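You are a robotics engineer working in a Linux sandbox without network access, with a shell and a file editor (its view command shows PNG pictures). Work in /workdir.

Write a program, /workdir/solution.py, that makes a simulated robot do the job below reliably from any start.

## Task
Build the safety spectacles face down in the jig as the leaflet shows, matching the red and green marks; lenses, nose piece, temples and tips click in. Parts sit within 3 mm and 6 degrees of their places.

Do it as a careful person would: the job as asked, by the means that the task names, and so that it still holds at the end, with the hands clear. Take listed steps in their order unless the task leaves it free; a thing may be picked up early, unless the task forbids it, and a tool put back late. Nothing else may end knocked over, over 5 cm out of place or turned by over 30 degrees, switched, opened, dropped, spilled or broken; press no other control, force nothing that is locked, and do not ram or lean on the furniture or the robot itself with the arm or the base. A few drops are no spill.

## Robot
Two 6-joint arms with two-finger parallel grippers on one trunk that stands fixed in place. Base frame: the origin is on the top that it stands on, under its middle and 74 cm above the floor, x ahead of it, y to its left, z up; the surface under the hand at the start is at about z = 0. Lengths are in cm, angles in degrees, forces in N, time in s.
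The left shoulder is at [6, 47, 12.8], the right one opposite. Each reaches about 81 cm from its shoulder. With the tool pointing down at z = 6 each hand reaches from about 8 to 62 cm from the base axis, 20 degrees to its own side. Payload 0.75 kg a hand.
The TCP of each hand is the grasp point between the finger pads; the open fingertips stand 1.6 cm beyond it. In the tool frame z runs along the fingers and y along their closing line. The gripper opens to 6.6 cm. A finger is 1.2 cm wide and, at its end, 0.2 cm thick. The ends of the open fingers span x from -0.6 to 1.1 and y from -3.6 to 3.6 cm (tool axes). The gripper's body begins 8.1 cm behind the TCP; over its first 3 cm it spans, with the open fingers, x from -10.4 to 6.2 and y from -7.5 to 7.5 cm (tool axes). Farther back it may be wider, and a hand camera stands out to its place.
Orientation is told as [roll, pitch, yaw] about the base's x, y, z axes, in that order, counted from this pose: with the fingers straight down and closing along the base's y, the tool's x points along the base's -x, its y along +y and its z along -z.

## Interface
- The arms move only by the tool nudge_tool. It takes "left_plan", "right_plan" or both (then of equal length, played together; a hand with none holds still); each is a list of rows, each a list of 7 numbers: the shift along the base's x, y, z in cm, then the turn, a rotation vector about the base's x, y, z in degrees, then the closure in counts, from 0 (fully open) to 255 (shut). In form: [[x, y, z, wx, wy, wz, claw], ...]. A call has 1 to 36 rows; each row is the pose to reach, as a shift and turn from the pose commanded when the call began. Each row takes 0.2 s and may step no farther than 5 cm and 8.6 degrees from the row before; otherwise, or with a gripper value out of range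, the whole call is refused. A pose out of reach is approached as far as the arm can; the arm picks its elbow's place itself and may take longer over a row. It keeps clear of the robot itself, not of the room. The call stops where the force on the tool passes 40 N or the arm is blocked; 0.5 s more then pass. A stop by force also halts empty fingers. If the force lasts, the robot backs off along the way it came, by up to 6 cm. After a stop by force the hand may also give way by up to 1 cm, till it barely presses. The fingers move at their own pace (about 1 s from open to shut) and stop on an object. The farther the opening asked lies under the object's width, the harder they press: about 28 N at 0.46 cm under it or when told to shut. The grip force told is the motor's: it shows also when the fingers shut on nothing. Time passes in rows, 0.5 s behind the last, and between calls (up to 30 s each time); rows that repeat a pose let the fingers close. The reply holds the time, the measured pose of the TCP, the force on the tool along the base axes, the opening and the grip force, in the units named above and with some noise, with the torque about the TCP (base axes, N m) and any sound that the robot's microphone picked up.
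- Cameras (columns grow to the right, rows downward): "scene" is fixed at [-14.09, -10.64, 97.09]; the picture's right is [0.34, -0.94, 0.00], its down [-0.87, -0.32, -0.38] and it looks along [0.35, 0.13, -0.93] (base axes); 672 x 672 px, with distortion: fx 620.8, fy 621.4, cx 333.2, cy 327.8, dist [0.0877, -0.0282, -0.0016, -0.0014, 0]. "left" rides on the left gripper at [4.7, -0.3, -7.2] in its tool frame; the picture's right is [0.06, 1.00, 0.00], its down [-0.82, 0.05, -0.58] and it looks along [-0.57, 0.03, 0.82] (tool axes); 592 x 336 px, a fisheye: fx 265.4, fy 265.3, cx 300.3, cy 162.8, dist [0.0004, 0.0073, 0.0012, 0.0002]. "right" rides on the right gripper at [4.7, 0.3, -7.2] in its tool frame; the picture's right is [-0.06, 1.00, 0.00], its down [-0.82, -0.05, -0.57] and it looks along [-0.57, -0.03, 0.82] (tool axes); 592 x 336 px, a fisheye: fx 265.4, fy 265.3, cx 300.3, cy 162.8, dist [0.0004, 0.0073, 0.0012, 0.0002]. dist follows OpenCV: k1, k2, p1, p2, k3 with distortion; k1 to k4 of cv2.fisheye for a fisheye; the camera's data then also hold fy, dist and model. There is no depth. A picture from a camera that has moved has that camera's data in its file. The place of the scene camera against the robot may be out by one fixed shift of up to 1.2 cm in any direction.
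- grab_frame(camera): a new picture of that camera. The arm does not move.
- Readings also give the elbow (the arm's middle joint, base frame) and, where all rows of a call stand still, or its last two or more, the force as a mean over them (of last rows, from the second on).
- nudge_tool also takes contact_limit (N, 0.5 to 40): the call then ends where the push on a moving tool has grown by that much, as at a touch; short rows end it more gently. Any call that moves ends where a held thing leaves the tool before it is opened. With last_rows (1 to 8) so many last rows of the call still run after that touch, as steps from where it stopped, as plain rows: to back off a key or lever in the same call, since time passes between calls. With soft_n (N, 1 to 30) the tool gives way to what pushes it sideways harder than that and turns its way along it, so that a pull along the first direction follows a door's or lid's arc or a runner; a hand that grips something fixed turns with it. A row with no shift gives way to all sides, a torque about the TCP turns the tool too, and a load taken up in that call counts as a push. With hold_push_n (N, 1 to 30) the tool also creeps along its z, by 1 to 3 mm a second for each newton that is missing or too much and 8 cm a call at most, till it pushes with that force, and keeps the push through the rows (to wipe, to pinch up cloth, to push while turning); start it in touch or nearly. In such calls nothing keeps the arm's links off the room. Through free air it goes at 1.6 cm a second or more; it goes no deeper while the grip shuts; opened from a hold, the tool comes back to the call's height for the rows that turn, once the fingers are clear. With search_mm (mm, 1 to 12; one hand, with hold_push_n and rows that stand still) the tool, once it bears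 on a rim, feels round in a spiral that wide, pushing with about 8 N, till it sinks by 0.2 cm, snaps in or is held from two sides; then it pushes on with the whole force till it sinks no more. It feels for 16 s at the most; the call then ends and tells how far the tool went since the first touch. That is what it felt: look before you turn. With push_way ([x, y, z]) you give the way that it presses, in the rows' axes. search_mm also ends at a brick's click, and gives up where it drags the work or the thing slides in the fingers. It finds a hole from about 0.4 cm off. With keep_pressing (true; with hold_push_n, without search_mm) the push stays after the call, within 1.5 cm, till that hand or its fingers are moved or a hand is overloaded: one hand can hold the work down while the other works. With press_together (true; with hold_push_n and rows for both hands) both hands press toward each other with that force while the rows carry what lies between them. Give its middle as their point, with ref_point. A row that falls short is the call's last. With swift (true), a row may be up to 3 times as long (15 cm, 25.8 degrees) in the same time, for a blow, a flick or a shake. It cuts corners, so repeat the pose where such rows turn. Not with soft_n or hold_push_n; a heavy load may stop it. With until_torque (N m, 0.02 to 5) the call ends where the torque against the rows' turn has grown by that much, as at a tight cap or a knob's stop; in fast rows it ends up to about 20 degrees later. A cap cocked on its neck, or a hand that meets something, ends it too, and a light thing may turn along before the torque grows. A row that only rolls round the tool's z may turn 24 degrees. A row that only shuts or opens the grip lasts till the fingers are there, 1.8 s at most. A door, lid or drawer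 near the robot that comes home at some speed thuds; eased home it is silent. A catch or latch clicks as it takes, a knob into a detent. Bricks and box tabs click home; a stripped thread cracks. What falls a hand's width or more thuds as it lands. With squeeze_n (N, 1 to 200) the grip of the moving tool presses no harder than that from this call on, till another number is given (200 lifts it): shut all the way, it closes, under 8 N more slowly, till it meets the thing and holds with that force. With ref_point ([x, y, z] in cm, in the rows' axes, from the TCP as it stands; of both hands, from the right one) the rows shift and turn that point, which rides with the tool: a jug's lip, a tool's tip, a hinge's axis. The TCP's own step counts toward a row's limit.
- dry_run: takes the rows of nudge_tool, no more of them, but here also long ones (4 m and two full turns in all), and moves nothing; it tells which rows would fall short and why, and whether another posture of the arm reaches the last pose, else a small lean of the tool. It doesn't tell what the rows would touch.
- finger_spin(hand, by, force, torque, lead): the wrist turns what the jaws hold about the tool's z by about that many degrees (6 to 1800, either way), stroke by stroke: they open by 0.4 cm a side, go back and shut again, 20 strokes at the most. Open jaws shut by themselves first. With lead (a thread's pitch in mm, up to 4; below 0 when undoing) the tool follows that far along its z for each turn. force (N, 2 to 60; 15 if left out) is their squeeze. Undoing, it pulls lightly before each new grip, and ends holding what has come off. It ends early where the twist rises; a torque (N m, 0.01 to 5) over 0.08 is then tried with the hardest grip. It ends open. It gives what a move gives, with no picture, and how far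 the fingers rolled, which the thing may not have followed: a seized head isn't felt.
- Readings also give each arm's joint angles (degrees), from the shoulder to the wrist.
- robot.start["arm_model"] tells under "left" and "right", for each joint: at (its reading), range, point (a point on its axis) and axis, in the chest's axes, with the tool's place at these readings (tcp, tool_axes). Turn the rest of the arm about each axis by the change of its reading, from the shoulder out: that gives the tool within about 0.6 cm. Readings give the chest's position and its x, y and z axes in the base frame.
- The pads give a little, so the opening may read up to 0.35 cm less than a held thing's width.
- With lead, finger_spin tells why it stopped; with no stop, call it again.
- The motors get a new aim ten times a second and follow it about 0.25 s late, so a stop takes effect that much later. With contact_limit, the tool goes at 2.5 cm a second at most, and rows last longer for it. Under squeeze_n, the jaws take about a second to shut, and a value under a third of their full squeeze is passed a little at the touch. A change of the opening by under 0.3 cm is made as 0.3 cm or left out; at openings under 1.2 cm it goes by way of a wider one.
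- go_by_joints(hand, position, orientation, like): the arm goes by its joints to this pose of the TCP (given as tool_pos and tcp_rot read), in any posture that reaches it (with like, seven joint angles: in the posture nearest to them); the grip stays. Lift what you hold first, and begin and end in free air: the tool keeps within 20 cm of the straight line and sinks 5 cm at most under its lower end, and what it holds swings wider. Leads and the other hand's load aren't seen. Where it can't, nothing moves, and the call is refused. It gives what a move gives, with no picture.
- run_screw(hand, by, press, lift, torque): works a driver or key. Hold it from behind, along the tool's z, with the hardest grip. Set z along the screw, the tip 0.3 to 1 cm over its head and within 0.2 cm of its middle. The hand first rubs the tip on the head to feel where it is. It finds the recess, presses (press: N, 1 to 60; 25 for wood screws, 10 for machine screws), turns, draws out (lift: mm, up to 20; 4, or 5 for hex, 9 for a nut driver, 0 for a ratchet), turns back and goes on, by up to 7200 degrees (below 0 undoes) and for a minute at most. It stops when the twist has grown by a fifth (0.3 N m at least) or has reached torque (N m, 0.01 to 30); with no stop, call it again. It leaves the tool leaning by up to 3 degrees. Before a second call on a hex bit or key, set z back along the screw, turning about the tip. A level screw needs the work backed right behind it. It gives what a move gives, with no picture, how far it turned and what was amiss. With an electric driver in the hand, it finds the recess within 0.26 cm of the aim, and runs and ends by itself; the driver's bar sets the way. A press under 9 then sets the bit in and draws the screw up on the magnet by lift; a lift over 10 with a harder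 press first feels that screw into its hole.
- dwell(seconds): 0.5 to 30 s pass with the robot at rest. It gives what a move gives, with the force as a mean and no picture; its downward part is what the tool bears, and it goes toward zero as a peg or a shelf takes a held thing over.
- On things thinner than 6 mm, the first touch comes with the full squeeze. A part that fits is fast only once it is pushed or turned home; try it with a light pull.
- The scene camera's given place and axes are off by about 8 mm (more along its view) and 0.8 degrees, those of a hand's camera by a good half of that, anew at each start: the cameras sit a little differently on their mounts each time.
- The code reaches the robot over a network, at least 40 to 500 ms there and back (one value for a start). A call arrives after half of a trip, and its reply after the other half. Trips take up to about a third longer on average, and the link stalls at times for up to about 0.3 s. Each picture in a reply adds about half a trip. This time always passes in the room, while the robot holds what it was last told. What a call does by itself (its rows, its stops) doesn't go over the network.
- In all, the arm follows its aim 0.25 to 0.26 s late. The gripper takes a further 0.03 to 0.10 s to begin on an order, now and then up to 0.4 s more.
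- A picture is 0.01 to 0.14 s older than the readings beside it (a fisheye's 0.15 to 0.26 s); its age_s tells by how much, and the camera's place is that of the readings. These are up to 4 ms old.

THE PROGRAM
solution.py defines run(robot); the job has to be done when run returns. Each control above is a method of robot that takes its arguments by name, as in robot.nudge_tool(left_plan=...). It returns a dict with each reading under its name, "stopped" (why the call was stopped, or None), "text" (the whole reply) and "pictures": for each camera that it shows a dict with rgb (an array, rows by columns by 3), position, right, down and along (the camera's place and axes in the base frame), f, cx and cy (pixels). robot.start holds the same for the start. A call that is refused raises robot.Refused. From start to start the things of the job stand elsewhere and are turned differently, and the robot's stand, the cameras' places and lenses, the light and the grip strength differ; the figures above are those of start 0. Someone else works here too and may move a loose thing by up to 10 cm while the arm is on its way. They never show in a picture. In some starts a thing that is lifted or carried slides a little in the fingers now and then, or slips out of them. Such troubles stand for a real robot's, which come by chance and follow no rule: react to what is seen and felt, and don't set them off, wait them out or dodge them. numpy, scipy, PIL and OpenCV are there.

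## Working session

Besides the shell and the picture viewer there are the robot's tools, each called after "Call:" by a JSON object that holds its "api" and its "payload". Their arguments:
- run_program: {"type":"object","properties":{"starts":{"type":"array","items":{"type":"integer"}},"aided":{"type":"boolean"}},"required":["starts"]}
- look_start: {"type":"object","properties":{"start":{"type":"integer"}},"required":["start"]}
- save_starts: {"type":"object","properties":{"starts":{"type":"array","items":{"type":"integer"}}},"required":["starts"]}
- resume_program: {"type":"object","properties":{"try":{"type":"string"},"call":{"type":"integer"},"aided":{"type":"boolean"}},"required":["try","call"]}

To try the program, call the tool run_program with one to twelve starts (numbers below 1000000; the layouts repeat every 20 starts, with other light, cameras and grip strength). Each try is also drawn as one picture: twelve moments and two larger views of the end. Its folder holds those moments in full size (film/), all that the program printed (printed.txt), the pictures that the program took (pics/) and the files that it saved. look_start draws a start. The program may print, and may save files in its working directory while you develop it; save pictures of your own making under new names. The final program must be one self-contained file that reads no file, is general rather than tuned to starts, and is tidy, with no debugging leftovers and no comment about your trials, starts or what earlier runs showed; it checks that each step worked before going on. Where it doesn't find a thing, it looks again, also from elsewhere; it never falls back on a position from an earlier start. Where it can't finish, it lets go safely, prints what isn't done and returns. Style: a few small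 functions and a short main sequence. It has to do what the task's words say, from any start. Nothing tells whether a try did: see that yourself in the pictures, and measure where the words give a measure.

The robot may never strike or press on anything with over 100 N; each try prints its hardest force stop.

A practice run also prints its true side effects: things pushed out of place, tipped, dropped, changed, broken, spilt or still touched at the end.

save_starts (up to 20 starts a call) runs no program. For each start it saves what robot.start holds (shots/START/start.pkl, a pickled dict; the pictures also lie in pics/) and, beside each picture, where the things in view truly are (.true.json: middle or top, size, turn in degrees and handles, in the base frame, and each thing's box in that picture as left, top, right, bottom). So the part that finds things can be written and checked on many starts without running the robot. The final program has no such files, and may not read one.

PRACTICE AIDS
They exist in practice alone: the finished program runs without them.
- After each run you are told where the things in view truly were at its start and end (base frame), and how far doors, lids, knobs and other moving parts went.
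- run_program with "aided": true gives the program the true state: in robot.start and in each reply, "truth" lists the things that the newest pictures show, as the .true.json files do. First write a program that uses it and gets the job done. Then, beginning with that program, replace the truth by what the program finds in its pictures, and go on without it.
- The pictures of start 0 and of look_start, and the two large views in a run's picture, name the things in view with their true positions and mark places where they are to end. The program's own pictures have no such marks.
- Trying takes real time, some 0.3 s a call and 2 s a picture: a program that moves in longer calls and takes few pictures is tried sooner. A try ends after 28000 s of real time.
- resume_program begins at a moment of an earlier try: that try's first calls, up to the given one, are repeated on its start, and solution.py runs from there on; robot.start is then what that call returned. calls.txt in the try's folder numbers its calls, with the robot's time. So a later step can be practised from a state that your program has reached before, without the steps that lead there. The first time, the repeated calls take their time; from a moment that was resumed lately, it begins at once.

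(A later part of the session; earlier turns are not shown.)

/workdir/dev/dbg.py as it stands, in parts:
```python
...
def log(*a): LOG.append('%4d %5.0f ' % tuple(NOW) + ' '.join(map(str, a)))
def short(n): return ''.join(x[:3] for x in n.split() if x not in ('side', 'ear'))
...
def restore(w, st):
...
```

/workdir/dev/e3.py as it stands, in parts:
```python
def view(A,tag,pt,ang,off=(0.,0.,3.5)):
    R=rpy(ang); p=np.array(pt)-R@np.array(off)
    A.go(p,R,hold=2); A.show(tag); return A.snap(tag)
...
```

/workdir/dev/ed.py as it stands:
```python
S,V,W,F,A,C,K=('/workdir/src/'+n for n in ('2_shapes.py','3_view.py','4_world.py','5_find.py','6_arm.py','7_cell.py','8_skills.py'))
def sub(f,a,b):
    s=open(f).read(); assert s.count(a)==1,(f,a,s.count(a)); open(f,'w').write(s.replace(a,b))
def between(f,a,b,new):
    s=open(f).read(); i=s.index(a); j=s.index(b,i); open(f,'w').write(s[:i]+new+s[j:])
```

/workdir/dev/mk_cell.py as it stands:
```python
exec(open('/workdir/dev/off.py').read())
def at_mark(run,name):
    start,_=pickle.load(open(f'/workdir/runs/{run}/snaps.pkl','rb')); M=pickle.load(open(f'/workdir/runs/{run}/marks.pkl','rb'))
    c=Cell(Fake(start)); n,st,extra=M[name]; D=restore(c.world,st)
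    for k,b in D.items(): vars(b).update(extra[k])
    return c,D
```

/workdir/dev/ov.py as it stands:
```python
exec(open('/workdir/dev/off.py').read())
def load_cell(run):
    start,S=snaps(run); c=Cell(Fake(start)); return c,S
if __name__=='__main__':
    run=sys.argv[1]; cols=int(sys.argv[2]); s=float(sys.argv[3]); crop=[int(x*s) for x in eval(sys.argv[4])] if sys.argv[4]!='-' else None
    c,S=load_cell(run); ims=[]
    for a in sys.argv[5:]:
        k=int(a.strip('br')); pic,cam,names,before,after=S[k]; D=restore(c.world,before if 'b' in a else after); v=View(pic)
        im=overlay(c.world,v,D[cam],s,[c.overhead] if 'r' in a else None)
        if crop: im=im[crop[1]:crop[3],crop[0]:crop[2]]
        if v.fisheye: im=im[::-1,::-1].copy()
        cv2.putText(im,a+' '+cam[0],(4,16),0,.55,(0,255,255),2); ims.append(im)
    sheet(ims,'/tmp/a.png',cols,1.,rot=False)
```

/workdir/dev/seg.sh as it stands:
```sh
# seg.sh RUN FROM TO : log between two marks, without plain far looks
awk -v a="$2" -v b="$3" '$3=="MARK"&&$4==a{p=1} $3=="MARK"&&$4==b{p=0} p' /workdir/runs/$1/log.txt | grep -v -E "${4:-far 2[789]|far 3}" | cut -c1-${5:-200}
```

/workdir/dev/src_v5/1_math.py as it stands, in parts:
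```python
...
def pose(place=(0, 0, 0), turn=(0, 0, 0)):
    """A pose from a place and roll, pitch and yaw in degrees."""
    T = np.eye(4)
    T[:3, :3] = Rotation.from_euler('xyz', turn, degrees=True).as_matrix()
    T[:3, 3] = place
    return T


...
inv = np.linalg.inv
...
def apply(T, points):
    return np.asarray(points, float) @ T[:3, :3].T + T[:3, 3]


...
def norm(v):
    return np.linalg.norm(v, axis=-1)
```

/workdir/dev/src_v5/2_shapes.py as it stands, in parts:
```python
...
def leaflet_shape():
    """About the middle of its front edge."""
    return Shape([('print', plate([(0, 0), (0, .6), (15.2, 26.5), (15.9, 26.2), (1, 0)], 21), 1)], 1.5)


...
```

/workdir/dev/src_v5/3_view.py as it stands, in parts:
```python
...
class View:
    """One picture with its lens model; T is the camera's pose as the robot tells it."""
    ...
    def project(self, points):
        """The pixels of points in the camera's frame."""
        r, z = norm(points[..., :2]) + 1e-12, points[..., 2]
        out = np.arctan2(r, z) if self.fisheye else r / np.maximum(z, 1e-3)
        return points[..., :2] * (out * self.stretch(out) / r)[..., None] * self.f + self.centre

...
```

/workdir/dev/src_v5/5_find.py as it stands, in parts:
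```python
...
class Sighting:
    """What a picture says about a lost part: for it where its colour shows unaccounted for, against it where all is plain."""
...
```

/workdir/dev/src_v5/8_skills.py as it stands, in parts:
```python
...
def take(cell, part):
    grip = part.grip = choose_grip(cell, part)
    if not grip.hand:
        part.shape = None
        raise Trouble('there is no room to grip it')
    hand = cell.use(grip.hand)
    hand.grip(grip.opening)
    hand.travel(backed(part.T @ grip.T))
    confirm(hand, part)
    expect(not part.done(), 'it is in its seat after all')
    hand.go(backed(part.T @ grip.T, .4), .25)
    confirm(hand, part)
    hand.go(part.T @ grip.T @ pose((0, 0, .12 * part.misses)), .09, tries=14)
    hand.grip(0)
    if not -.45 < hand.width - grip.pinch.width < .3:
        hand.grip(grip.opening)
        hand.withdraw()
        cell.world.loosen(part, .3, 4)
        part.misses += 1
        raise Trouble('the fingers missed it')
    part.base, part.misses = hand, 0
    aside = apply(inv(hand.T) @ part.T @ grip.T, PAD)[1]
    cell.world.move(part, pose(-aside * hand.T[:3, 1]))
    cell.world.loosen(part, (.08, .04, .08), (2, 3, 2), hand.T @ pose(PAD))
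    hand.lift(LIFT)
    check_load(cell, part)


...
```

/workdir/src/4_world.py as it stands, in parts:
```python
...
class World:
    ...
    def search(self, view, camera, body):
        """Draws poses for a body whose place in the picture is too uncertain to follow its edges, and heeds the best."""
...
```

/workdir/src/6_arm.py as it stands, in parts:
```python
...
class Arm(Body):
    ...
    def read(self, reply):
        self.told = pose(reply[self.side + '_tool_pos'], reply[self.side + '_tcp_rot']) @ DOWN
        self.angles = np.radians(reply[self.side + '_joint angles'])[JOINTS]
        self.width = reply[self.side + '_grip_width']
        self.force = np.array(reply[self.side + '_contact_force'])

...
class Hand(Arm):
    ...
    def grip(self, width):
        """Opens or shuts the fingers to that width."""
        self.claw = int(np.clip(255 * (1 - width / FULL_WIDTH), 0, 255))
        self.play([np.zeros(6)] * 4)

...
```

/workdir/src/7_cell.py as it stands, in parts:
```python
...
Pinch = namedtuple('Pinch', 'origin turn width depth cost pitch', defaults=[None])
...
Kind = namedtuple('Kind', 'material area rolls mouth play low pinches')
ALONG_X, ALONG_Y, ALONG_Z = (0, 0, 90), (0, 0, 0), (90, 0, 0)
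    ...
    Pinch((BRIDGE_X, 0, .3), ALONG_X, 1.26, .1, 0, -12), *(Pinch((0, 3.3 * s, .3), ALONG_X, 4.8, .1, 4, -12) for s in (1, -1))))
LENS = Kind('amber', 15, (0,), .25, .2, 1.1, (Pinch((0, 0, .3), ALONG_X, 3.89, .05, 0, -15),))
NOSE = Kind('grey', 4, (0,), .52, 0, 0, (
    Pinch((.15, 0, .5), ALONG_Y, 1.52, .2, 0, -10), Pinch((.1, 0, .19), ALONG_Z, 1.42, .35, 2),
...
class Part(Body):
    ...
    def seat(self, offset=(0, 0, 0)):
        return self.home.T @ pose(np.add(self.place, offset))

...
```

View /tmp/a.png

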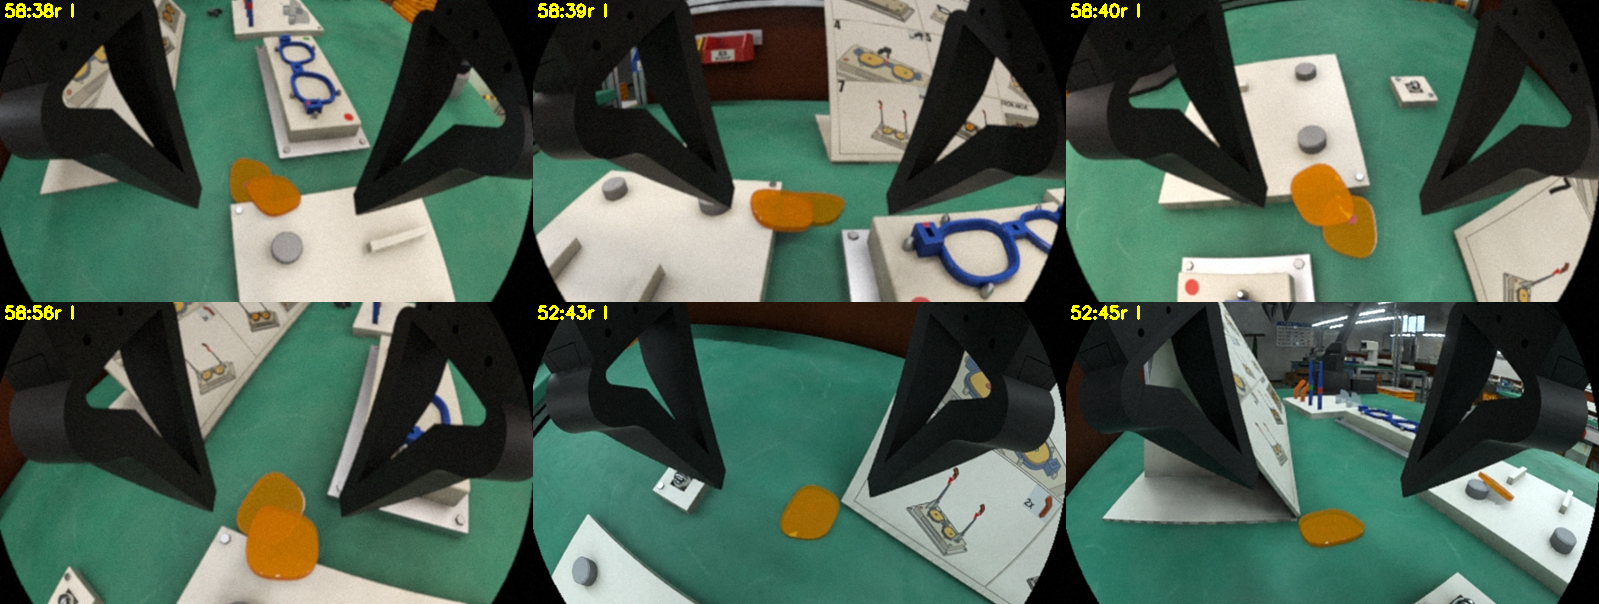

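```bash
cd /workdir; cat dev/g6.py; echo ----; cat dev/g8.py; echo ----; cat dev/ds.py; echo; echo ----; cat dev/f5.py; grep -n "redlen" runs/032_start58/log.txt | sed -n 30,50p | cut -c1-60 | awk '{printf "%s ", $NF}'
```

```text
exec(open('/workdir/dev/off.py').read())
import time
SET=pickle.load(open('/workdir/dev/fset.pkl','rb')); R=pickle.load(open('/workdir/dev/found.pkl','rb'))
def cell_of(i):
    o=SET[i]; c=Cell(Fake(pickle.load(open(f"/workdir/runs/{o['run']}/snaps.pkl",'rb'))[0])); restore(c.world,dict(R)[i])
    return c,[p for p in c.parts if short(p.name)==o['name']][0]
def job(i):
    c,p=cell_of(i); t=time.time(); g=choose_grip(c,p)
    return '%3d %s %s %s %s %.1fs'%(i,SET[i]['run'][-2:],SET[i]['name'],rel(c.bench.T,p).round(0),gtext(g)+' %.0f'%g.cost if g.hand else 'NONE',time.time()-t)
if __name__=='__main__':
    from multiprocessing import Pool
    seen=set(); ids=[]
    for i,_ in R:
        key=(SET[i]['run'],SET[i]['name'],tuple(SET[i]['truth']['centre']))
        if key not in seen and 'len' not in SET[i]['name']: ids.append(i); seen.add(key)
    for l in Pool(2).map(job,ids): print(' '.join(l.split()))
----
exec(open('/workdir/dev/mk_cell.py').read())
def job(run):
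    M=pickle.load(open(f'/workdir/runs/{run}/marks.pkl','rb')); out=[]
    for m in M:
        if not m.endswith('0') or m[:-1] in('nospie',): continue
        c,D=at_mark(run,m); p=[p for p in c.parts if short(p.name)==m[:-1]][0]
        if not p.shape: continue
        g=choose_grip(c,p); out.append('%s:%s'%(m[:-1],'%s%s%.0f'%(g.hand.side[0],'' if g.slide else 'S',g.cost) if g.hand else 'NONE'))
    return run[-7:]+' '+' '.join(out)
from multiprocessing import Pool
for l in Pool(2).map(job,[d.split('/')[-1] for d in sorted(glob.glob('/workdir/runs/03[01]_*'))]): print(l)
----
exec(open('/workdir/dev/mk_cell.py').read())
import time,collections
def tele(h,T):
    q=h.posture(T); step=T@inv(h.T)
    for r in h.world.riders(h): r.T=step@r.T
    h.angles=q
rng=np.random.default_rng(1)
names={'fra':'frame','redlen':'red lens','grelen':'green lens','nospie':'nose piece','redtem':'red temple','gretem':'green temple','redshi':'red side shield','greshi':'green side shield','redtip':'red side ear tip','gretip':'green side ear tip'}
for m in sys.argv[1:]:
    out=[]
    for s in (9,10,13):
        for n in range(4):
            c,D=at_mark(f'030_start{s}',m+'0'); p=D[names[m]]; p.shape=p.model; a=p.T[:3,3]; b=p.seat()[:3,3]
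            for h in c.hands:
                sd=np.sign(h.shoulder[1]); tele(h,hold((27, 44 * sd, 24), (0, 0, -20 * sd)))
            ob=c.world.obstacles(p,*c.hands); B=Bulk([(p.model,np.eye(4))])
            for _ in range(300):
                xy=(a+(b-a)*rng.uniform())[:2]+rng.normal(0,4,2); roll=rng.choice([r for r in p.kind.rolls if r or len(p.kind.rolls)==1])+(180*(rng.uniform()<.3) if p.kind in (LENS,NOSE) else 0)
                T=pose((*xy,0),(roll,-14*(p.kind is NOSE),rng.uniform(0,360))); T=raised(T,-apply(T,p.model.wire)[:,2].min()+.03); ok=False
                for z in (c.bench.T[2,3]+.05,c.bench.T[2,3]+1.5):
                    com=apply(raised(T,z),p.model.centres.mean(0))
                    if ob.room(B,raised(T,z+.02),.2)>0 and ob.distance(np.array([[*com[:2],z-.4]]),1)<-.05: ok=True; break
                if ok: break
            p.T=raised(T,z); res=''; t=time.time()
            for k in range(4):
                g=p.grip=choose_grip(c,p)
                if not g.hand: res+='X'; break
                if g.slide: res+='D'; break
                h=g.hand; tele(h,p.T@g.T); p.base=h; h.width=g.pinch.width; tele(h,raised(h.T,3.5))
                try: goal=best_place(c,p)
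                except Trouble: res+='N'; break
                pass; tele(h,goal); roll=min((0,180) if len(p.kind.rolls)==1 else (90,-90),key=lambda r:-pose(turn=(r,0,0))[2,:3]@p.T[2,:3]); up=pose(turn=(roll,0,0))[2,:3]; tl=lean(p.T[:3,:3]@up); res+='s%d'%tl; rest=p.T.copy(); rest[:3,:3]=Rotation.align_vectors([(0,0,1)],[p.T[:3,:3]@up])[0].as_matrix()@p.T[:3,:3]; rest=raised(rest,-apply(rest,p.model.wire)[:,2].min())
                p.base=c.bench; p.T=rest; sd=np.sign(h.shoulder[1]); tele(h,hold((27, 44 * sd, 24), (0, 0, -20 * sd)))
            out.append(res+("(%.0fs)"%(time.time()-t) if len(res)>1 else "")+(str((xy-c.bench.T[:2,3]).round().astype(int).tolist()) if 'X' in res else ''))
            print(m,s,out[-1],flush=True)

----
# offline test of the finder on recorded views: f5.py [kinds|indices] 
exec(open('/workdir/dev/ov.py').read().split("if __name__")[0])
import time
SET=pickle.load(open('/workdir/dev/fset.pkl','rb')); cache={}
class Frozen: pass
def one(i):
    o=SET[i]
    if o['run'] not in cache: cache.clear(); cache[o['run']]=load_cell(o['run'])
    c,S=cache[o['run']]; part=[p for p in c.parts if short(p.name)==o['name']][0]; ss=[]; place=o['place']; c.world.random=np.random.default_rng(i+SEED)
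    for k in o['looks']:
        pic,cam,names,before,after=S[k]; D=restore(c.world,after); part.shape=None
        ss.append(Sighting(c.world,View(pic),D[cam],part))
        if len(ss)==1:
            near=ss[0].places(place,6+part.radius)
            if near: place=near[0]
    res={}
    def rec(*a): res['r']=_rec(*a); return res['r']
    global recognise; recognise=rec
    TR.clear(); t=time.time(); ok=c.make_out(part,ss,place); t=time.time()-t
    res['r']=(res['r'] or [(np.eye(4),0)]); T=part.T if ok else res['r'][0][0]; tr=o['truth']; mid=apply(T,(part.model.wire.min(0)+part.model.wire.max(0))/2)
    err=mid-tr['centre'] if tr else np.full(3,99.); dt=lean(T[:3,2])-(tr['tilt'] if tr else 0)
    yaw=np.degrees(np.arctan2(T[1,0],T[0,0]))-90; dy=(yaw-(tr['yaw'] if tr else 0)+180)%360-180
    if part.kind is TEMPLE: dy=0
    there=tr and norm(np.array(tr['centre'][:2])-place[:2])<part.radius+2
    good=norm(err)<1.3 and abs(dt)<10 and (abs(dy)<20 or 45<tr['tilt']<145) and not(part.kind is TIP and tr['tilt']==92 and abs(dy)<165)
    verdict='ok' if ok and good else 'WRONG' if ok else 'MISS' if there else 'none'
    return dict(i=i,verdict=verdict,text='%3d %s %s %s old %d near %d share %.2f match %.2f err %s tilt %s%+.0f dyaw %.0f %.1fs'%(i,o['run'],o['name'],verdict,o['old'],bool(near),res['r'][0][1],max(TR,default=0),err.round(1),tr and tr['tilt'],dt,dy,t)),ss,T,part,c
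TR=[]; _tr=Cell.trial
def tr_(*a): r=_tr(*a); TR.append(r[0]); return r
Cell.trial=tr_
_rec=recognise; SEED=int(os.environ.get('SEED',0))
def job(i): return one(i)[0]
def pictures(ids):
    ims=[]
    for i in ids:
        r,ss,T,part,c=one(i); print(r['text'])
        for s in ss[-2:]:
            px=s.view.project(apply(inv(s.eye)@T,part.model.wire)); m=np.clip(px.mean(0),(75,75),s.view.size-75).astype(int)
            im=cv2.resize(np.ascontiguousarray(s.view.pic['rgb'][...,::-1]),None,fx=2,fy=2,interpolation=cv2.INTER_CUBIC)
            ev=cv2.cvtColor(cv2.resize(np.uint8((s.maps[...,0].clip(-1.3,1)+1.3)*110),None,fx=2,fy=2,interpolation=cv2.INTER_NEAREST),8)
            for p in px: cv2.circle(ev,(int(p[0]*2+1),int(p[1]*2+1)),1,(0,0,255),-1)
            for x in (im,ev): ims.append(x[2*m[1]-150:2*m[1]+150,2*m[0]-150:2*m[0]+150][::-1,::-1].copy())
            cv2.putText(ims[-2],str(i),(4,16),0,.55,(0,255,255),2)
    sheet(ims,'/tmp/a.png',8 if len(ids)>4 else 4,.75 if len(ids)>4 else 1.,rot=False)
if __name__=='__main__':
    if sys.argv[1].isdigit(): pictures(list(map(int,sys.argv[1:])))
    else:
        from multiprocessing import Pool; import collections
        ids=[i for i,o in enumerate(SET) if sys.argv[1]=='all' or o['name'][-3:] in sys.argv[1:]]
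        R=Pool(2).map(job,ids,chunksize=4)
        open('/tmp/f5.txt','w').write('\n'.join(r['text'] for r in R))
        for r in R:
            if r['verdict'] in('WRONG','MISS'): print(r['text'])
        print(sorted(collections.Counter((SET[r['i']]['name'][-3:],r['verdict']) for r in R).items()))
redlen:0.57 redlen:0.59 redlen:0.30 redlen:0.12 redlen:0.10 redlen:0.34 redlen:0.23 redlen:0.23 redlen:0.34 redlen:0.35 redlen:0.16 redlen:0.21 redlen:0.25 redlen:0.23 12.31 |redle |redle |redle 2 redlen:0.8 redlen:0.7 
```

```bash
cd /workdir; export OMP_NUM_THREADS=1 OPENBLAS_NUM_THREADS=1; sh dev/seg.sh 032_start51 grelen0 nospie0 | grep -E "take|set_down|examine|TROUBLE|DROP" | sed 's/  */ /g' | cut -c1-270; cat > /tmp/e.py <<'E'
exec(open('/workdir/dev/ed.py').read())
sub(C,"LENS = Kind('amber', 15, (0,), .25, .2, 1.1, (Pinch((0, 0, .3), ALONG_X, 3.89, .05, 0, -15),))",
"""LENS = Kind('amber', 15, (0,), .25, .2, 1.1, (
    Pinch((0, 0, .3), ALONG_X, 3.89, .05, 0, -15), *(Pinch((0, 0, .3), (0, 0, yaw), 5., .05, 5) for yaw in (-40, 0, 40))))""")
sub(K,"if not -.45 < hand.width - grip.pinch.width < .3:","if not (-.55 if grip.slide else -.8) < hand.width - grip.pinch.width < .3:")
sub(S,"(1, 0)], 21), 1)], 1.5)","(1, 0)], 21), 1)], 1.)")
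E
python /tmp/e.py; sed -i 's/rng.normal(0,4,2)/rng.normal(0,SIG,2)/; s/rng.uniform()<.3/rng.uniform()<FLIP/; s/^rng=np.random.default_rng(1)/rng=np.random.default_rng(int(os.environ.get("SEED",1))); SIG=float(os.environ.get("SIG",4)); FLIP=float(os.environ.get("FLIP",.3))/; s/for n in range(4):/for n in range(int(os.environ.get("N",4))):/' dev/ds.py; (SIG=7 FLIP=1 N=5 timeout 550 python dev/ds.py redlen > /tmp/d1.txt 2>&1 &  SIG=7 FLIP=.6 N=5 SEED=2 timeout 550 python dev/ds.py grelen > /tmp/d2.txt 2>&1; wait); cat /tmp/d1.txt /tmp/d2.txt | grep -v -i warn | tr '\n' ';'
```

```text
 173 288 examine True grelen [ 5.89 25.48 -0.99 -25.66 -2.43 6.43] (err [0.17 0.06 0.03] tilt 25 yaw -86.0 z 2.6) [32.19 21.96 2.6 ]
 188 316 take grelen [ 6.1 25.43 2.6 -25.76 -3.19 4.33] (err [0.28 0. 0.02] tilt 25 yaw -88.0 z 6.2) inhand [-0.01 0.02 -0. -0.13 -0.15 -2.38] grip left direct w3.89 open 5.3 [ 0. 
 189 320 DROP grelen [ 6.15 15.94 8.37]
 190 322 TROUBLE green lens dropped on purpose
 202 350 examine True grelen [ 5.68 14.37 -2.31 172.96 13.83 -24.42] (err [ 0.13 0.01 -0.09] tilt 164 yaw 67.0 z 0.9) [32.08 17.85 3. ]
 233 406 take TROUBLE the fingers missed it
 233 406 TROUBLE green lens the fingers missed it
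 255 430 take grelen [ 5.86 14.72 1.27 173.83 14.79 -24.24] (err [ 0.12 0.05 -0.02] tilt 164 yaw 68.0 z 4.4) inhand [-0.14 0.01 0.02 1.14 1.59 1.68] grip right STAGE w3.89 open 4.6 [ -
 272 467 set_down grelen [ 2.36 -44.35 -0.8 87.4 2.08 -68.71] (err [-0.79 0.02 -0. ] tilt 89 yaw 120.0 z 2.5)
 281 496 examine True grelen [ 2.56 -44.36 -0.65 89.85 2.82 -68.18] (err [-0.72 -0. 0.14] tilt 89 yaw 120.0 z 2.5) [ 27.35 -46.03 2.56]
 295 521 take grelen [ 2.52 -44.4 2.9 88.73 5.52 -67.74] (err [-0.64 -0.04 0.09] tilt 89 yaw 118.0 z 6.1) inhand [ 0.04 0.04 -0.03 1.11 -0.26 -0.99] grip right STAGE w3.89 open 5.3 [ 0.
 316 565 set_down grelen [-14.66 -20.67 -2.62 16.74 -0.29 62.08] (err [0.03 0.1 0.68] tilt 0 yaw -28.0 z 0.2)
 325 591 examine True grelen [-14.89 -20.53 -3.28 -1.51 0.19 62.8 ] (err [-0.27 0.29 0.05] tilt 0 yaw -28.0 z 0.2) [ 10.64 -22.01 1. ]
 340 613 take grelen [-15.08 -20.39 0.34 0.51 -0.14 62.89] (err [-0.36 0.23 -0.13] tilt 0 yaw -28.0 z 4.0) inhand [-0.14 0.01 -0.09 0.12 0.67 -0.17] grip right direct w3.89 open 5.3 [ 0
redlen 9 s65D(3s);redlen 9 X[18, 9];redlen 9 s67D(3s);redlen 9 s81D(4s);redlen 9 s65D(3s);redlen 10 s82D(5s);redlen 10 s80D(4s);redlen 10 s83D(5s);redlen 10 s67D(4s);redlen 10 s81D(4s);redlen 13 s67D(4s);redlen 13 s80D(4s);redlen 13 s66s81D(8s);redlen 13 s66D(3s);redlen 13 s77D(3s);grelen 9 D;grelen 9 s68s85D(8s);grelen 9 D;grelen 9 D;grelen 9 D;grelen 10 D;grelen 10 s80D(4s);grelen 10 D;grelen 10 s87s81D(8s);grelen 10 s88s81D(8s);grelen 13 s88s84D(11s);grelen 13 s83s84D(12s);grelen 13 D;grelen 13 s67D(4s);grelen 13 D;
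```

```bash
cd /workdir; export OMP_NUM_THREADS=1 OPENBLAS_NUM_THREADS=1; ls dev | tr '\n' ' '; grep -l "fset.pkl" dev/*.py; cat $(grep -l "dump.*fset" dev/*.py)
```

```text
E.pkl E2.pkl ba.py base.py c1.py c2.py c3.py c4.py cam.py cc.py cl.py cm.py cm2.py dbg.py ds.py e1.py e2.py e3.py e4.py e5.py e6.py e7.py ed.py el.py emb.py f0.py f1.py f2.py f3.py f4.py f5.py found.pkl fset.pkl fset.py g.pkl g0.py g1.py g2.pkl g2.py g3.pkl g4.pkl g5.py g6.py g7.py g8.py geo.py h1.py hv.py kin.py m0.py m1.py m2.py m3.py m4.py m5.py m6.py m7.py mk.sh mk_cell.py mv.py o1.py o2.py o3.py o4.py off.py old ov.py p1.py p2.py p3.py p4.py p5.py plot.py r2.py rc.py reach.py rect.py rt.py s1.py seg.sh sheet.py src_v1 src_v2 src_v3 src_v4 src_v5 st.py st2.py st3.py st4.py state.py stj.py sum.sh t1.py t2.py t3.py tipm.py tr.py vis.py why.py x0.py x1.py x2.py x3.py x4.py y1.py z1.py z2.py z3.py z4.py z5.py z6.py z7.py zv.py dev/f5.py
dev/fset.py
dev/g6.py
# gathers the examine events of earlier runs: part, lead, views, truth
import glob,re,pickle,numpy as np
out=[]
for d in sorted(glob.glob('/workdir/runs/029_*')+glob.glob('/workdir/runs/03*_*')):
    try: H=pickle.load(open(d+'/truth.pkl','rb'))
    except Exception: print('no truth',d); continue
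    looks=[]; prev=None
    for l in open(d+'/log.txt'):
        w=l.split()
        if len(w)<3: continue
        if w[2]=='MARK': looks=[]
        if w[2]=='face': far=int(w[6])
        if w[2]=='look' and prev=='face' and far<27: looks.append(int(w[3]))
        if w[2]=='examine' and w[3]!='TROUBLE':
            place=np.array(re.findall(r'\[([^\]]*)\]',l)[-1].split(),float); n=int(w[0]); name=w[4]
            key={'fra':'frame','len':'lens','pie':'nose','tem':'temple','shi':'shield','tip':'tip'}[name[-3:]]
            seen=[t for m,T in H if n-8<=m<=n for t in T if key in t['name'] and (key not in('lens','temple') or t['name'][:3]==name[:3])]
            t=min(seen,key=lambda t:np.linalg.norm(np.array(t['centre'][:2])-place[:2])) if seen else None
            if len(looks)>1: out.append(dict(run=d.split('/')[-1],name=name,place=place,looks=looks[-3:],old=w[3]=='True',truth=t))
            looks=[]
        prev=w[2]
pickle.dump(out,open('/workdir/dev/fset.pkl','wb'))
import collections; print(len(out),collections.Counter((o['name'][-3:],o['old']) for o in out))
```

```bash
cd /workdir; export OMP_NUM_THREADS=1 OPENBLAS_NUM_THREADS=1; cat > dev/dot.py <<'E'
# how well the dot shows on lenses as they were made out
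exec(open('/workdir/dev/ov.py').read().split("if __name__")[0])
import re
def job(d):
    run=d.split('/')[-1]; c,S=load_cell(run); out=[]; looks=[]; prev=None
    for l in open(d+'/log.txt'):
        w=l.split()
        if len(w)<3: continue
        if w[2]=='MARK': looks=[]
        if w[2]=='face': far=int(w[6])
        if w[2]=='look' and prev=='face' and far<27: looks.append(int(w[3]))
        if w[2]=='examine':
            if w[3]=='True' and 'len' in w[4]:
                x=np.array(re.findall(r'\[([^\]]*)\]',l)[0].split(),float); p=[p for p in c.parts if short(p.name)==w[4]][0]; res=[]
                for k in looks[-3:]:
                    pic,cam,names,before,after=S[k]; D=restore(c.world,after); p.shape=None; T=p.seat()@pose(x[:3],x[3:]); s=Sighting(c.world,View(pic),D[cam],p)
                    px=s.view.project(apply(inv(s.eye)@T,p.model.centres[1])).astype(int); line=T[:3,3]-s.eye[:3,3]
                    res.append((-T[:3,2]@line/norm(line),(s.maps[px[1]-8:px[1]+9,px[0]-8:px[0]+9,1]>0).sum()*(norm(line)/265)**2))
                out.append('%s %s tilt %s '%(run[2:3]+':'+run.split('start')[1],w[4][0],re.search(r'tilt (\S+)',l+'tilt ?')[1])+' '.join('%.1f>%.2f'%r for r in res)+' *'*int(max(r[1] for r in res)<.15))
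            looks=[]
        prev=w[2]
    return out
from multiprocessing import Pool
R=sum(Pool(2).map(job,sorted(glob.glob('/workdir/runs/03[12]_*'))),[]); print(len(R)); print('\n'.join(r for r in R if '*' in r)); print('; '.join(r for r in R[::5] if '*' not in r))
E
time python dev/dot.py
```

```text
64
2:46 r tilt 150 -0.8>0.00 -0.7>0.00 -1.0>0.00 *
2:46 r tilt 150 -0.9>0.00 -0.8>0.00 -1.0>0.00 *
2:46 r tilt 150 -1.0>0.00 -0.8>0.00 -0.6>0.00 *
2:46 r tilt 150 -0.7>0.00 -0.8>0.00 -1.0>0.00 *
2:46 r tilt 180 -0.9>0.00 -0.6>0.00 -0.6>0.00 *
2:51 g tilt 164 -0.9>0.00 -0.9>0.00 -1.0>0.00 *
2:51 g tilt 89 0.3>0.07 0.4>0.14 -0.5>0.00 *
2:52 r tilt 180 -0.9>0.00 -0.6>0.00 -0.6>0.00 *
2:52 r tilt 180 -0.7>0.00 -0.6>0.00 -0.9>0.00 *
2:52 r tilt 180 -0.9>0.00 -0.7>0.00 -0.6>0.00 *
2:52 r tilt 180 -0.6>0.00 -0.6>0.00 -0.9>0.00 *
2:52 r tilt 180 -0.9>0.00 -0.6>0.00 -0.6>0.00 *
2:58 r tilt 0 0.8>0.00 0.7>0.00 1.0>0.00 *
1:21 r tilt 0 0.9>0.49 0.6>0.21; 1:24 r tilt 0 0.9>0.41 0.6>0.22; 1:26 g tilt 31 1.0>0.40 0.6>0.20; 1:32 r tilt 0 0.9>0.45 0.6>0.21; 1:39 r tilt 19 0.8>0.26 0.8>0.27; 2:41 g tilt 22 1.0>0.40 0.8>0.29 0.8>0.29; 2:45 g tilt 28 0.7>0.24 0.7>0.28 0.2>0.00; 2:47 g tilt 33 0.9>0.45 0.9>0.38 0.7>0.30; 2:54 r tilt 0 0.9>0.41 0.7>0.21 0.8>0.37; 2:57 r tilt 0 0.9>0.00 0.6>0.18 0.9>0.40
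real	0m32.990s
user	0m58.301s
sys	0m4.648s
```

```bash
cd /workdir; export OMP_NUM_THREADS=1 OPENBLAS_NUM_THREADS=1; sh dev/seg.sh 032_start52 gretem0 gretem1 | sed 's/  */ /g' | cut -c1-250 | head -52
```

```text
 344 721 MARK gretem0
 353 756 look 190 r 0.8s ben:0.94 fra:0.95 grelen:0.47 gretem:0.82 gretip:0.57 |gretem moved [ 0.1 -0.04 0.08 -0.01 0.15 -0.11]
 355 758 look 191 r 1.9s ben:0.88 fra:0.94 gretem:0.87 redshi:0.60 |gretem moved [ 0. -0.06 0.07 2.07 0.14 -0.25]
 359 765 go True 4 [-0.05 -0.09 -0.01 -0.02 -0.17 0.1 ] [-4. -1. 0.]
 364 770 look 192 r 0.9s ben:1.00 fra:1.00 gretem:0.77 |gretem moved [-0.06 0.18 0.04 0.93 1.25 -0.2 ] |fra moved [-0.09 0. 0.09 0.16 0.05 0.24]
 364 770 take gretem [ 4.02 -15.07 0.95 3.16 2.02 -0.48] (err [ 0.12 -0.43 0.11] tilt 1 yaw -90.0 z 9.8) inhand [-0.03 0.04 0.03 0.77 0.77 -0.78] grip right direct w0.88 open 2.3 [ -0
 371 800 face l True far 25 az 41 el 37
 372 800 look 193 r 2.0s ben:0.96 fra:0.94 gretem:0.69 |gretem moved [ 0.01 0.02 -0.01 -0.15 -0.24 0.15] |fra moved [-0.04 -0.01 -0.03 0.08 0.33 -0.06]
 373 800 look 194 l 0.6s ben:0.96 fra:0.97 gretem:0.76 |gretem moved [-0.02 0.03 -0.2 -2.12 -0.36 1.15] |fra moved [ 0.01 -0.01 -0.18 -0.19 -0.17 0.01]
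 380 811 sink 6 off [ 0.01 -0.1 -0.07] F [2. 4. 1.] lead [-0.04 -0.16 0.55]
 387 818 sink 7 off [-0.04 0.03 -0.06] F [0. 1. 2.] lead [-0.07 -0.22 -0.43]
 388 818 look 195 r 0.5s ben:0.93 fra:0.95 gretem:0.77 |gretem moved [ 0. 0. -0. 0.28 -0.03 0.06] |fra moved [ 0.02 -0.01 -0.03 -0.12 0.03 -0.06]
 389 818 look 196 l 0.6s ben:0.97 fra:0.97 gretem:0.83 redshi:0.59 |gretem moved [ 0.04 -0.01 -0.03 -0.61 -0.03 -0.41] |fra moved [ 0.03 -0. -0.01 0.02 0.04 0.01]
 397 828 sink 8 off [-0.03 -0. -0.06] F [-2. -2. 1.] lead [ 0.24 -0.1 -0.28]
 397 828 hover gretem [-0.03 -0. 1.01 0.96 -0.77 -0.45] (err [-0.04 -0.08 0.06] tilt 1 yaw -91.0 z 9.9)
 401 833 sink 4 off [0.15 0.17 0.43] F [0. 0. 7.] lead [-0.23 -0.27 -0.43]
 403 851 search ['the right tool went since the first touch: [0.03, -0.12, -0.17]']
 403 851 plug r w0.79 gretem [ 0.29 0.22 0.7 2.43 -1.31 -2.34] (err [-0.09 -0.5 0.54] tilt 10 yaw -92.0 z 9.6)
 409 857 look 197 r 0.5s ben:0.97 fra:0.91 gretem:0.81 |gretem moved [ 0. -0.6 0.15 -9.51 -0.16 0.04] |fra moved [-0.05 0.05 -0.01 -0.08 -0.19 -0.06]
 410 857 look 198 l 0.6s ben:0.97 fra:0.97 gretem:0.82 |gretem moved [-0.03 -0.01 0.04 -1.78 -0.29 -0.24] |fra moved [-0.02 0.06 0.01 0.01 0.02 -0.01]
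 421 870 sink 10 off [-0.06 0. -0.09] F [0. 1. 2.] lead [ 0.05 -0.58 -1.89]
 422 872 sink 0 off [-0.22 -0.52 -0.29] F [-4. -5. 1.] lead [ 0.21 -0.09 -1.39]
 423 872 look 199 r 0.6s ben:0.90 fra:0.83 gretem:0.83 |gretem moved [ 0. 0.05 0. 0.99 -0.06 0.06] |fra moved [-0.03 0.03 -0.04 -0.07 -0.24 0.18]
 424 872 look 200 l 0.6s ben:0.98 fra:0.97 gretem:0.81 |gretem moved [ 0. -0.02 -0.01 -1.16 -0.12 0.08] |fra moved [ 0. 0.01 0. 0.01 0.01 -0.02]
 437 887 sink 13 off [-0.08 -0.02 -0.08] F [2. 2. 1.] lead [ 0.09 -0.58 -1.72]
 437 887 hover gretem [-0.08 -0.02 0.99 -0.61 0.25 0.05] (err [-0. 0.05 0.15] tilt 2 yaw -89.0 z 9.8)
 440 890 sink 3 off [0.15 0.01 0.53] F [0. 2. 3.] lead [-0.1 -0.04 -0.4 ]
 442 909 search ['the right tool went since the first touch: [-0.21, 0.25, -0.17]']
 442 909 plug r w0.79 gretem [ 0.06 0.47 0.74 0.23 -0.67 0.57] (err [-0.06 -0.54 0.29] tilt 15 yaw -91.0 z 9.5)
 449 915 look 201 r 1.1s ben:0.97 fra:0.91 gretem:0.82 |gretem moved [ -0.05 -0.89 0.17 -14.92 0.57 -1.3 ] |fra moved [ 0.05 0.02 0.03 -0.14 -0.18 -0.77]
 450 915 look 202 l 0.5s ben:0.96 fra:0.98 gretem:0.97 |gretem moved [ 0.01 -0.18 0.09 -3.78 -0.17 0.08] |fra moved [ 0.02 0.02 0.02 -0.08 0.04 -0.28]
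 455 923 sink 4 off [0.22 0.22 0.67] F [ 1. 3. 14.] lead [-0.55 -0.91 -3.03]
 462 931 sink 6 off [0.17 0.25 1.54] F [ 1. 6. 31.] lead [-0.63 -1.58 -5.08]
 463 931 look 203 r 0.8s ben:0.98 fra:0.68 gretem:0.75 |gretem moved [-0.02 -0.02 -0. -0.19 0.45 -0.76] |fra moved [ 0.01 0.03 0.03 0.13 -0.13 -0.03]
 464 931 look 204 l 0.6s ben:0.97 fra:0.98 gretem:0.96 |gretem moved [ 0. 0.02 -0. -0.11 0.02 -0.21] |fra moved [ 0. 0.01 0. 0.01 0.02 -0.09]
 480 950 sink 16 off [-0.07 0.11 2.67] F [ 1. 3. 18.] lead [-1.06 -2.53 -8.26]
 480 950 hover gretem [-0.07 0.17 3.74 7.75 -8.72 0.81] (err [-0.07 -0.09 0.18] tilt 12 yaw -91.0 z 12.4)
 483 953 sink 3 off [0.17 0.08 3.33] F [ 2. 2. 23.] lead [-0.28 -0.05 -0.44]
 485 971 search ['the right tool went since the first touch: [-0.05, 0.03, -0.01]']
 485 971 plug r w0.79 gretem [-0.04 -0.09 3.57 6.35 -6.94 -4.33] (err [-0.02 -0.05 0.15] tilt 10 yaw -96.0 z 12.3)
 490 976 look 205 r 0.9s ben:0.99 fra:0.56 gretem:0.83 |gretem moved [-0.01 0. -0. 0.24 0.13 -0.04] |fra moved [-0.01 0.03 -0.03 -0.12 -0.13 0.07]
 491 976 look 206 l 0.7s ben:0.95 fra:0.98 gretem:0.94 |gretem moved [-0.02 0.03 -0.01 -0.44 -0.04 -0.21] |fra moved [ 0. 0. -0. 0.01 0.01 -0.16]
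 497 984 sink 5 off [0.07 0.26 0.85] F [ 1. 3. 14.] lead [-0.13 -0.64 -2.51]
 503 991 sink 5 off [0.14 0.28 1.56] F [-2. 5. 33.] lead [-0.14 -1.26 -4.5 ]
 504 991 look 207 r 0.7s ben:1.00 fra:0.71 gretem:0.76 |gretem moved [-0. 0.01 -0. 0.22 0.04 0.01] |fra moved [-0.01 0.02 -0. 0.08 -0.08 -0. ]
 505 991 look 208 l 0.6s ben:0.96 fra:0.98 gretem:0.94 |gretem moved [ 0. -0.01 -0.01 -0.23 -0. -0.21] |fra moved [ 0. -0. -0. 0.01 0.01 -0.03]
 510 998 !! None stopped in row 1 (right hand): the force on the tool passed its limit at 41 N (the readings are from after the stop); the commanded pose is now the measured one
 510 998 sink 5 off [0.27 0.08 2.25] F [-0. 0. 2.] lead [0. 0. 0.]
 510 998 hover gretem [ 0.27 0.02 3.32 4.06 -5.17 0.93] (err [-0.02 -0.08 0.14] tilt 7 yaw -91.0 z 12.1)
 512 1000 sink 2 off [0.23 0.18 3.01] F [2. 1. 0.] lead [-0.21 -0.16 -0.4 ]
 514 1019 search ['the right tool went since the first touch: [0.19, -0.16, -0.05]', 'stops so far: 1, the hardest at 41 N']
 514 1019 plug r w0.79 gretem [ 0.49 0.14 3.33 5.01 -7.12 2.49] (err [-0.06 0.02 0.12] tilt 9 yaw -89.0 z 12.1)
```

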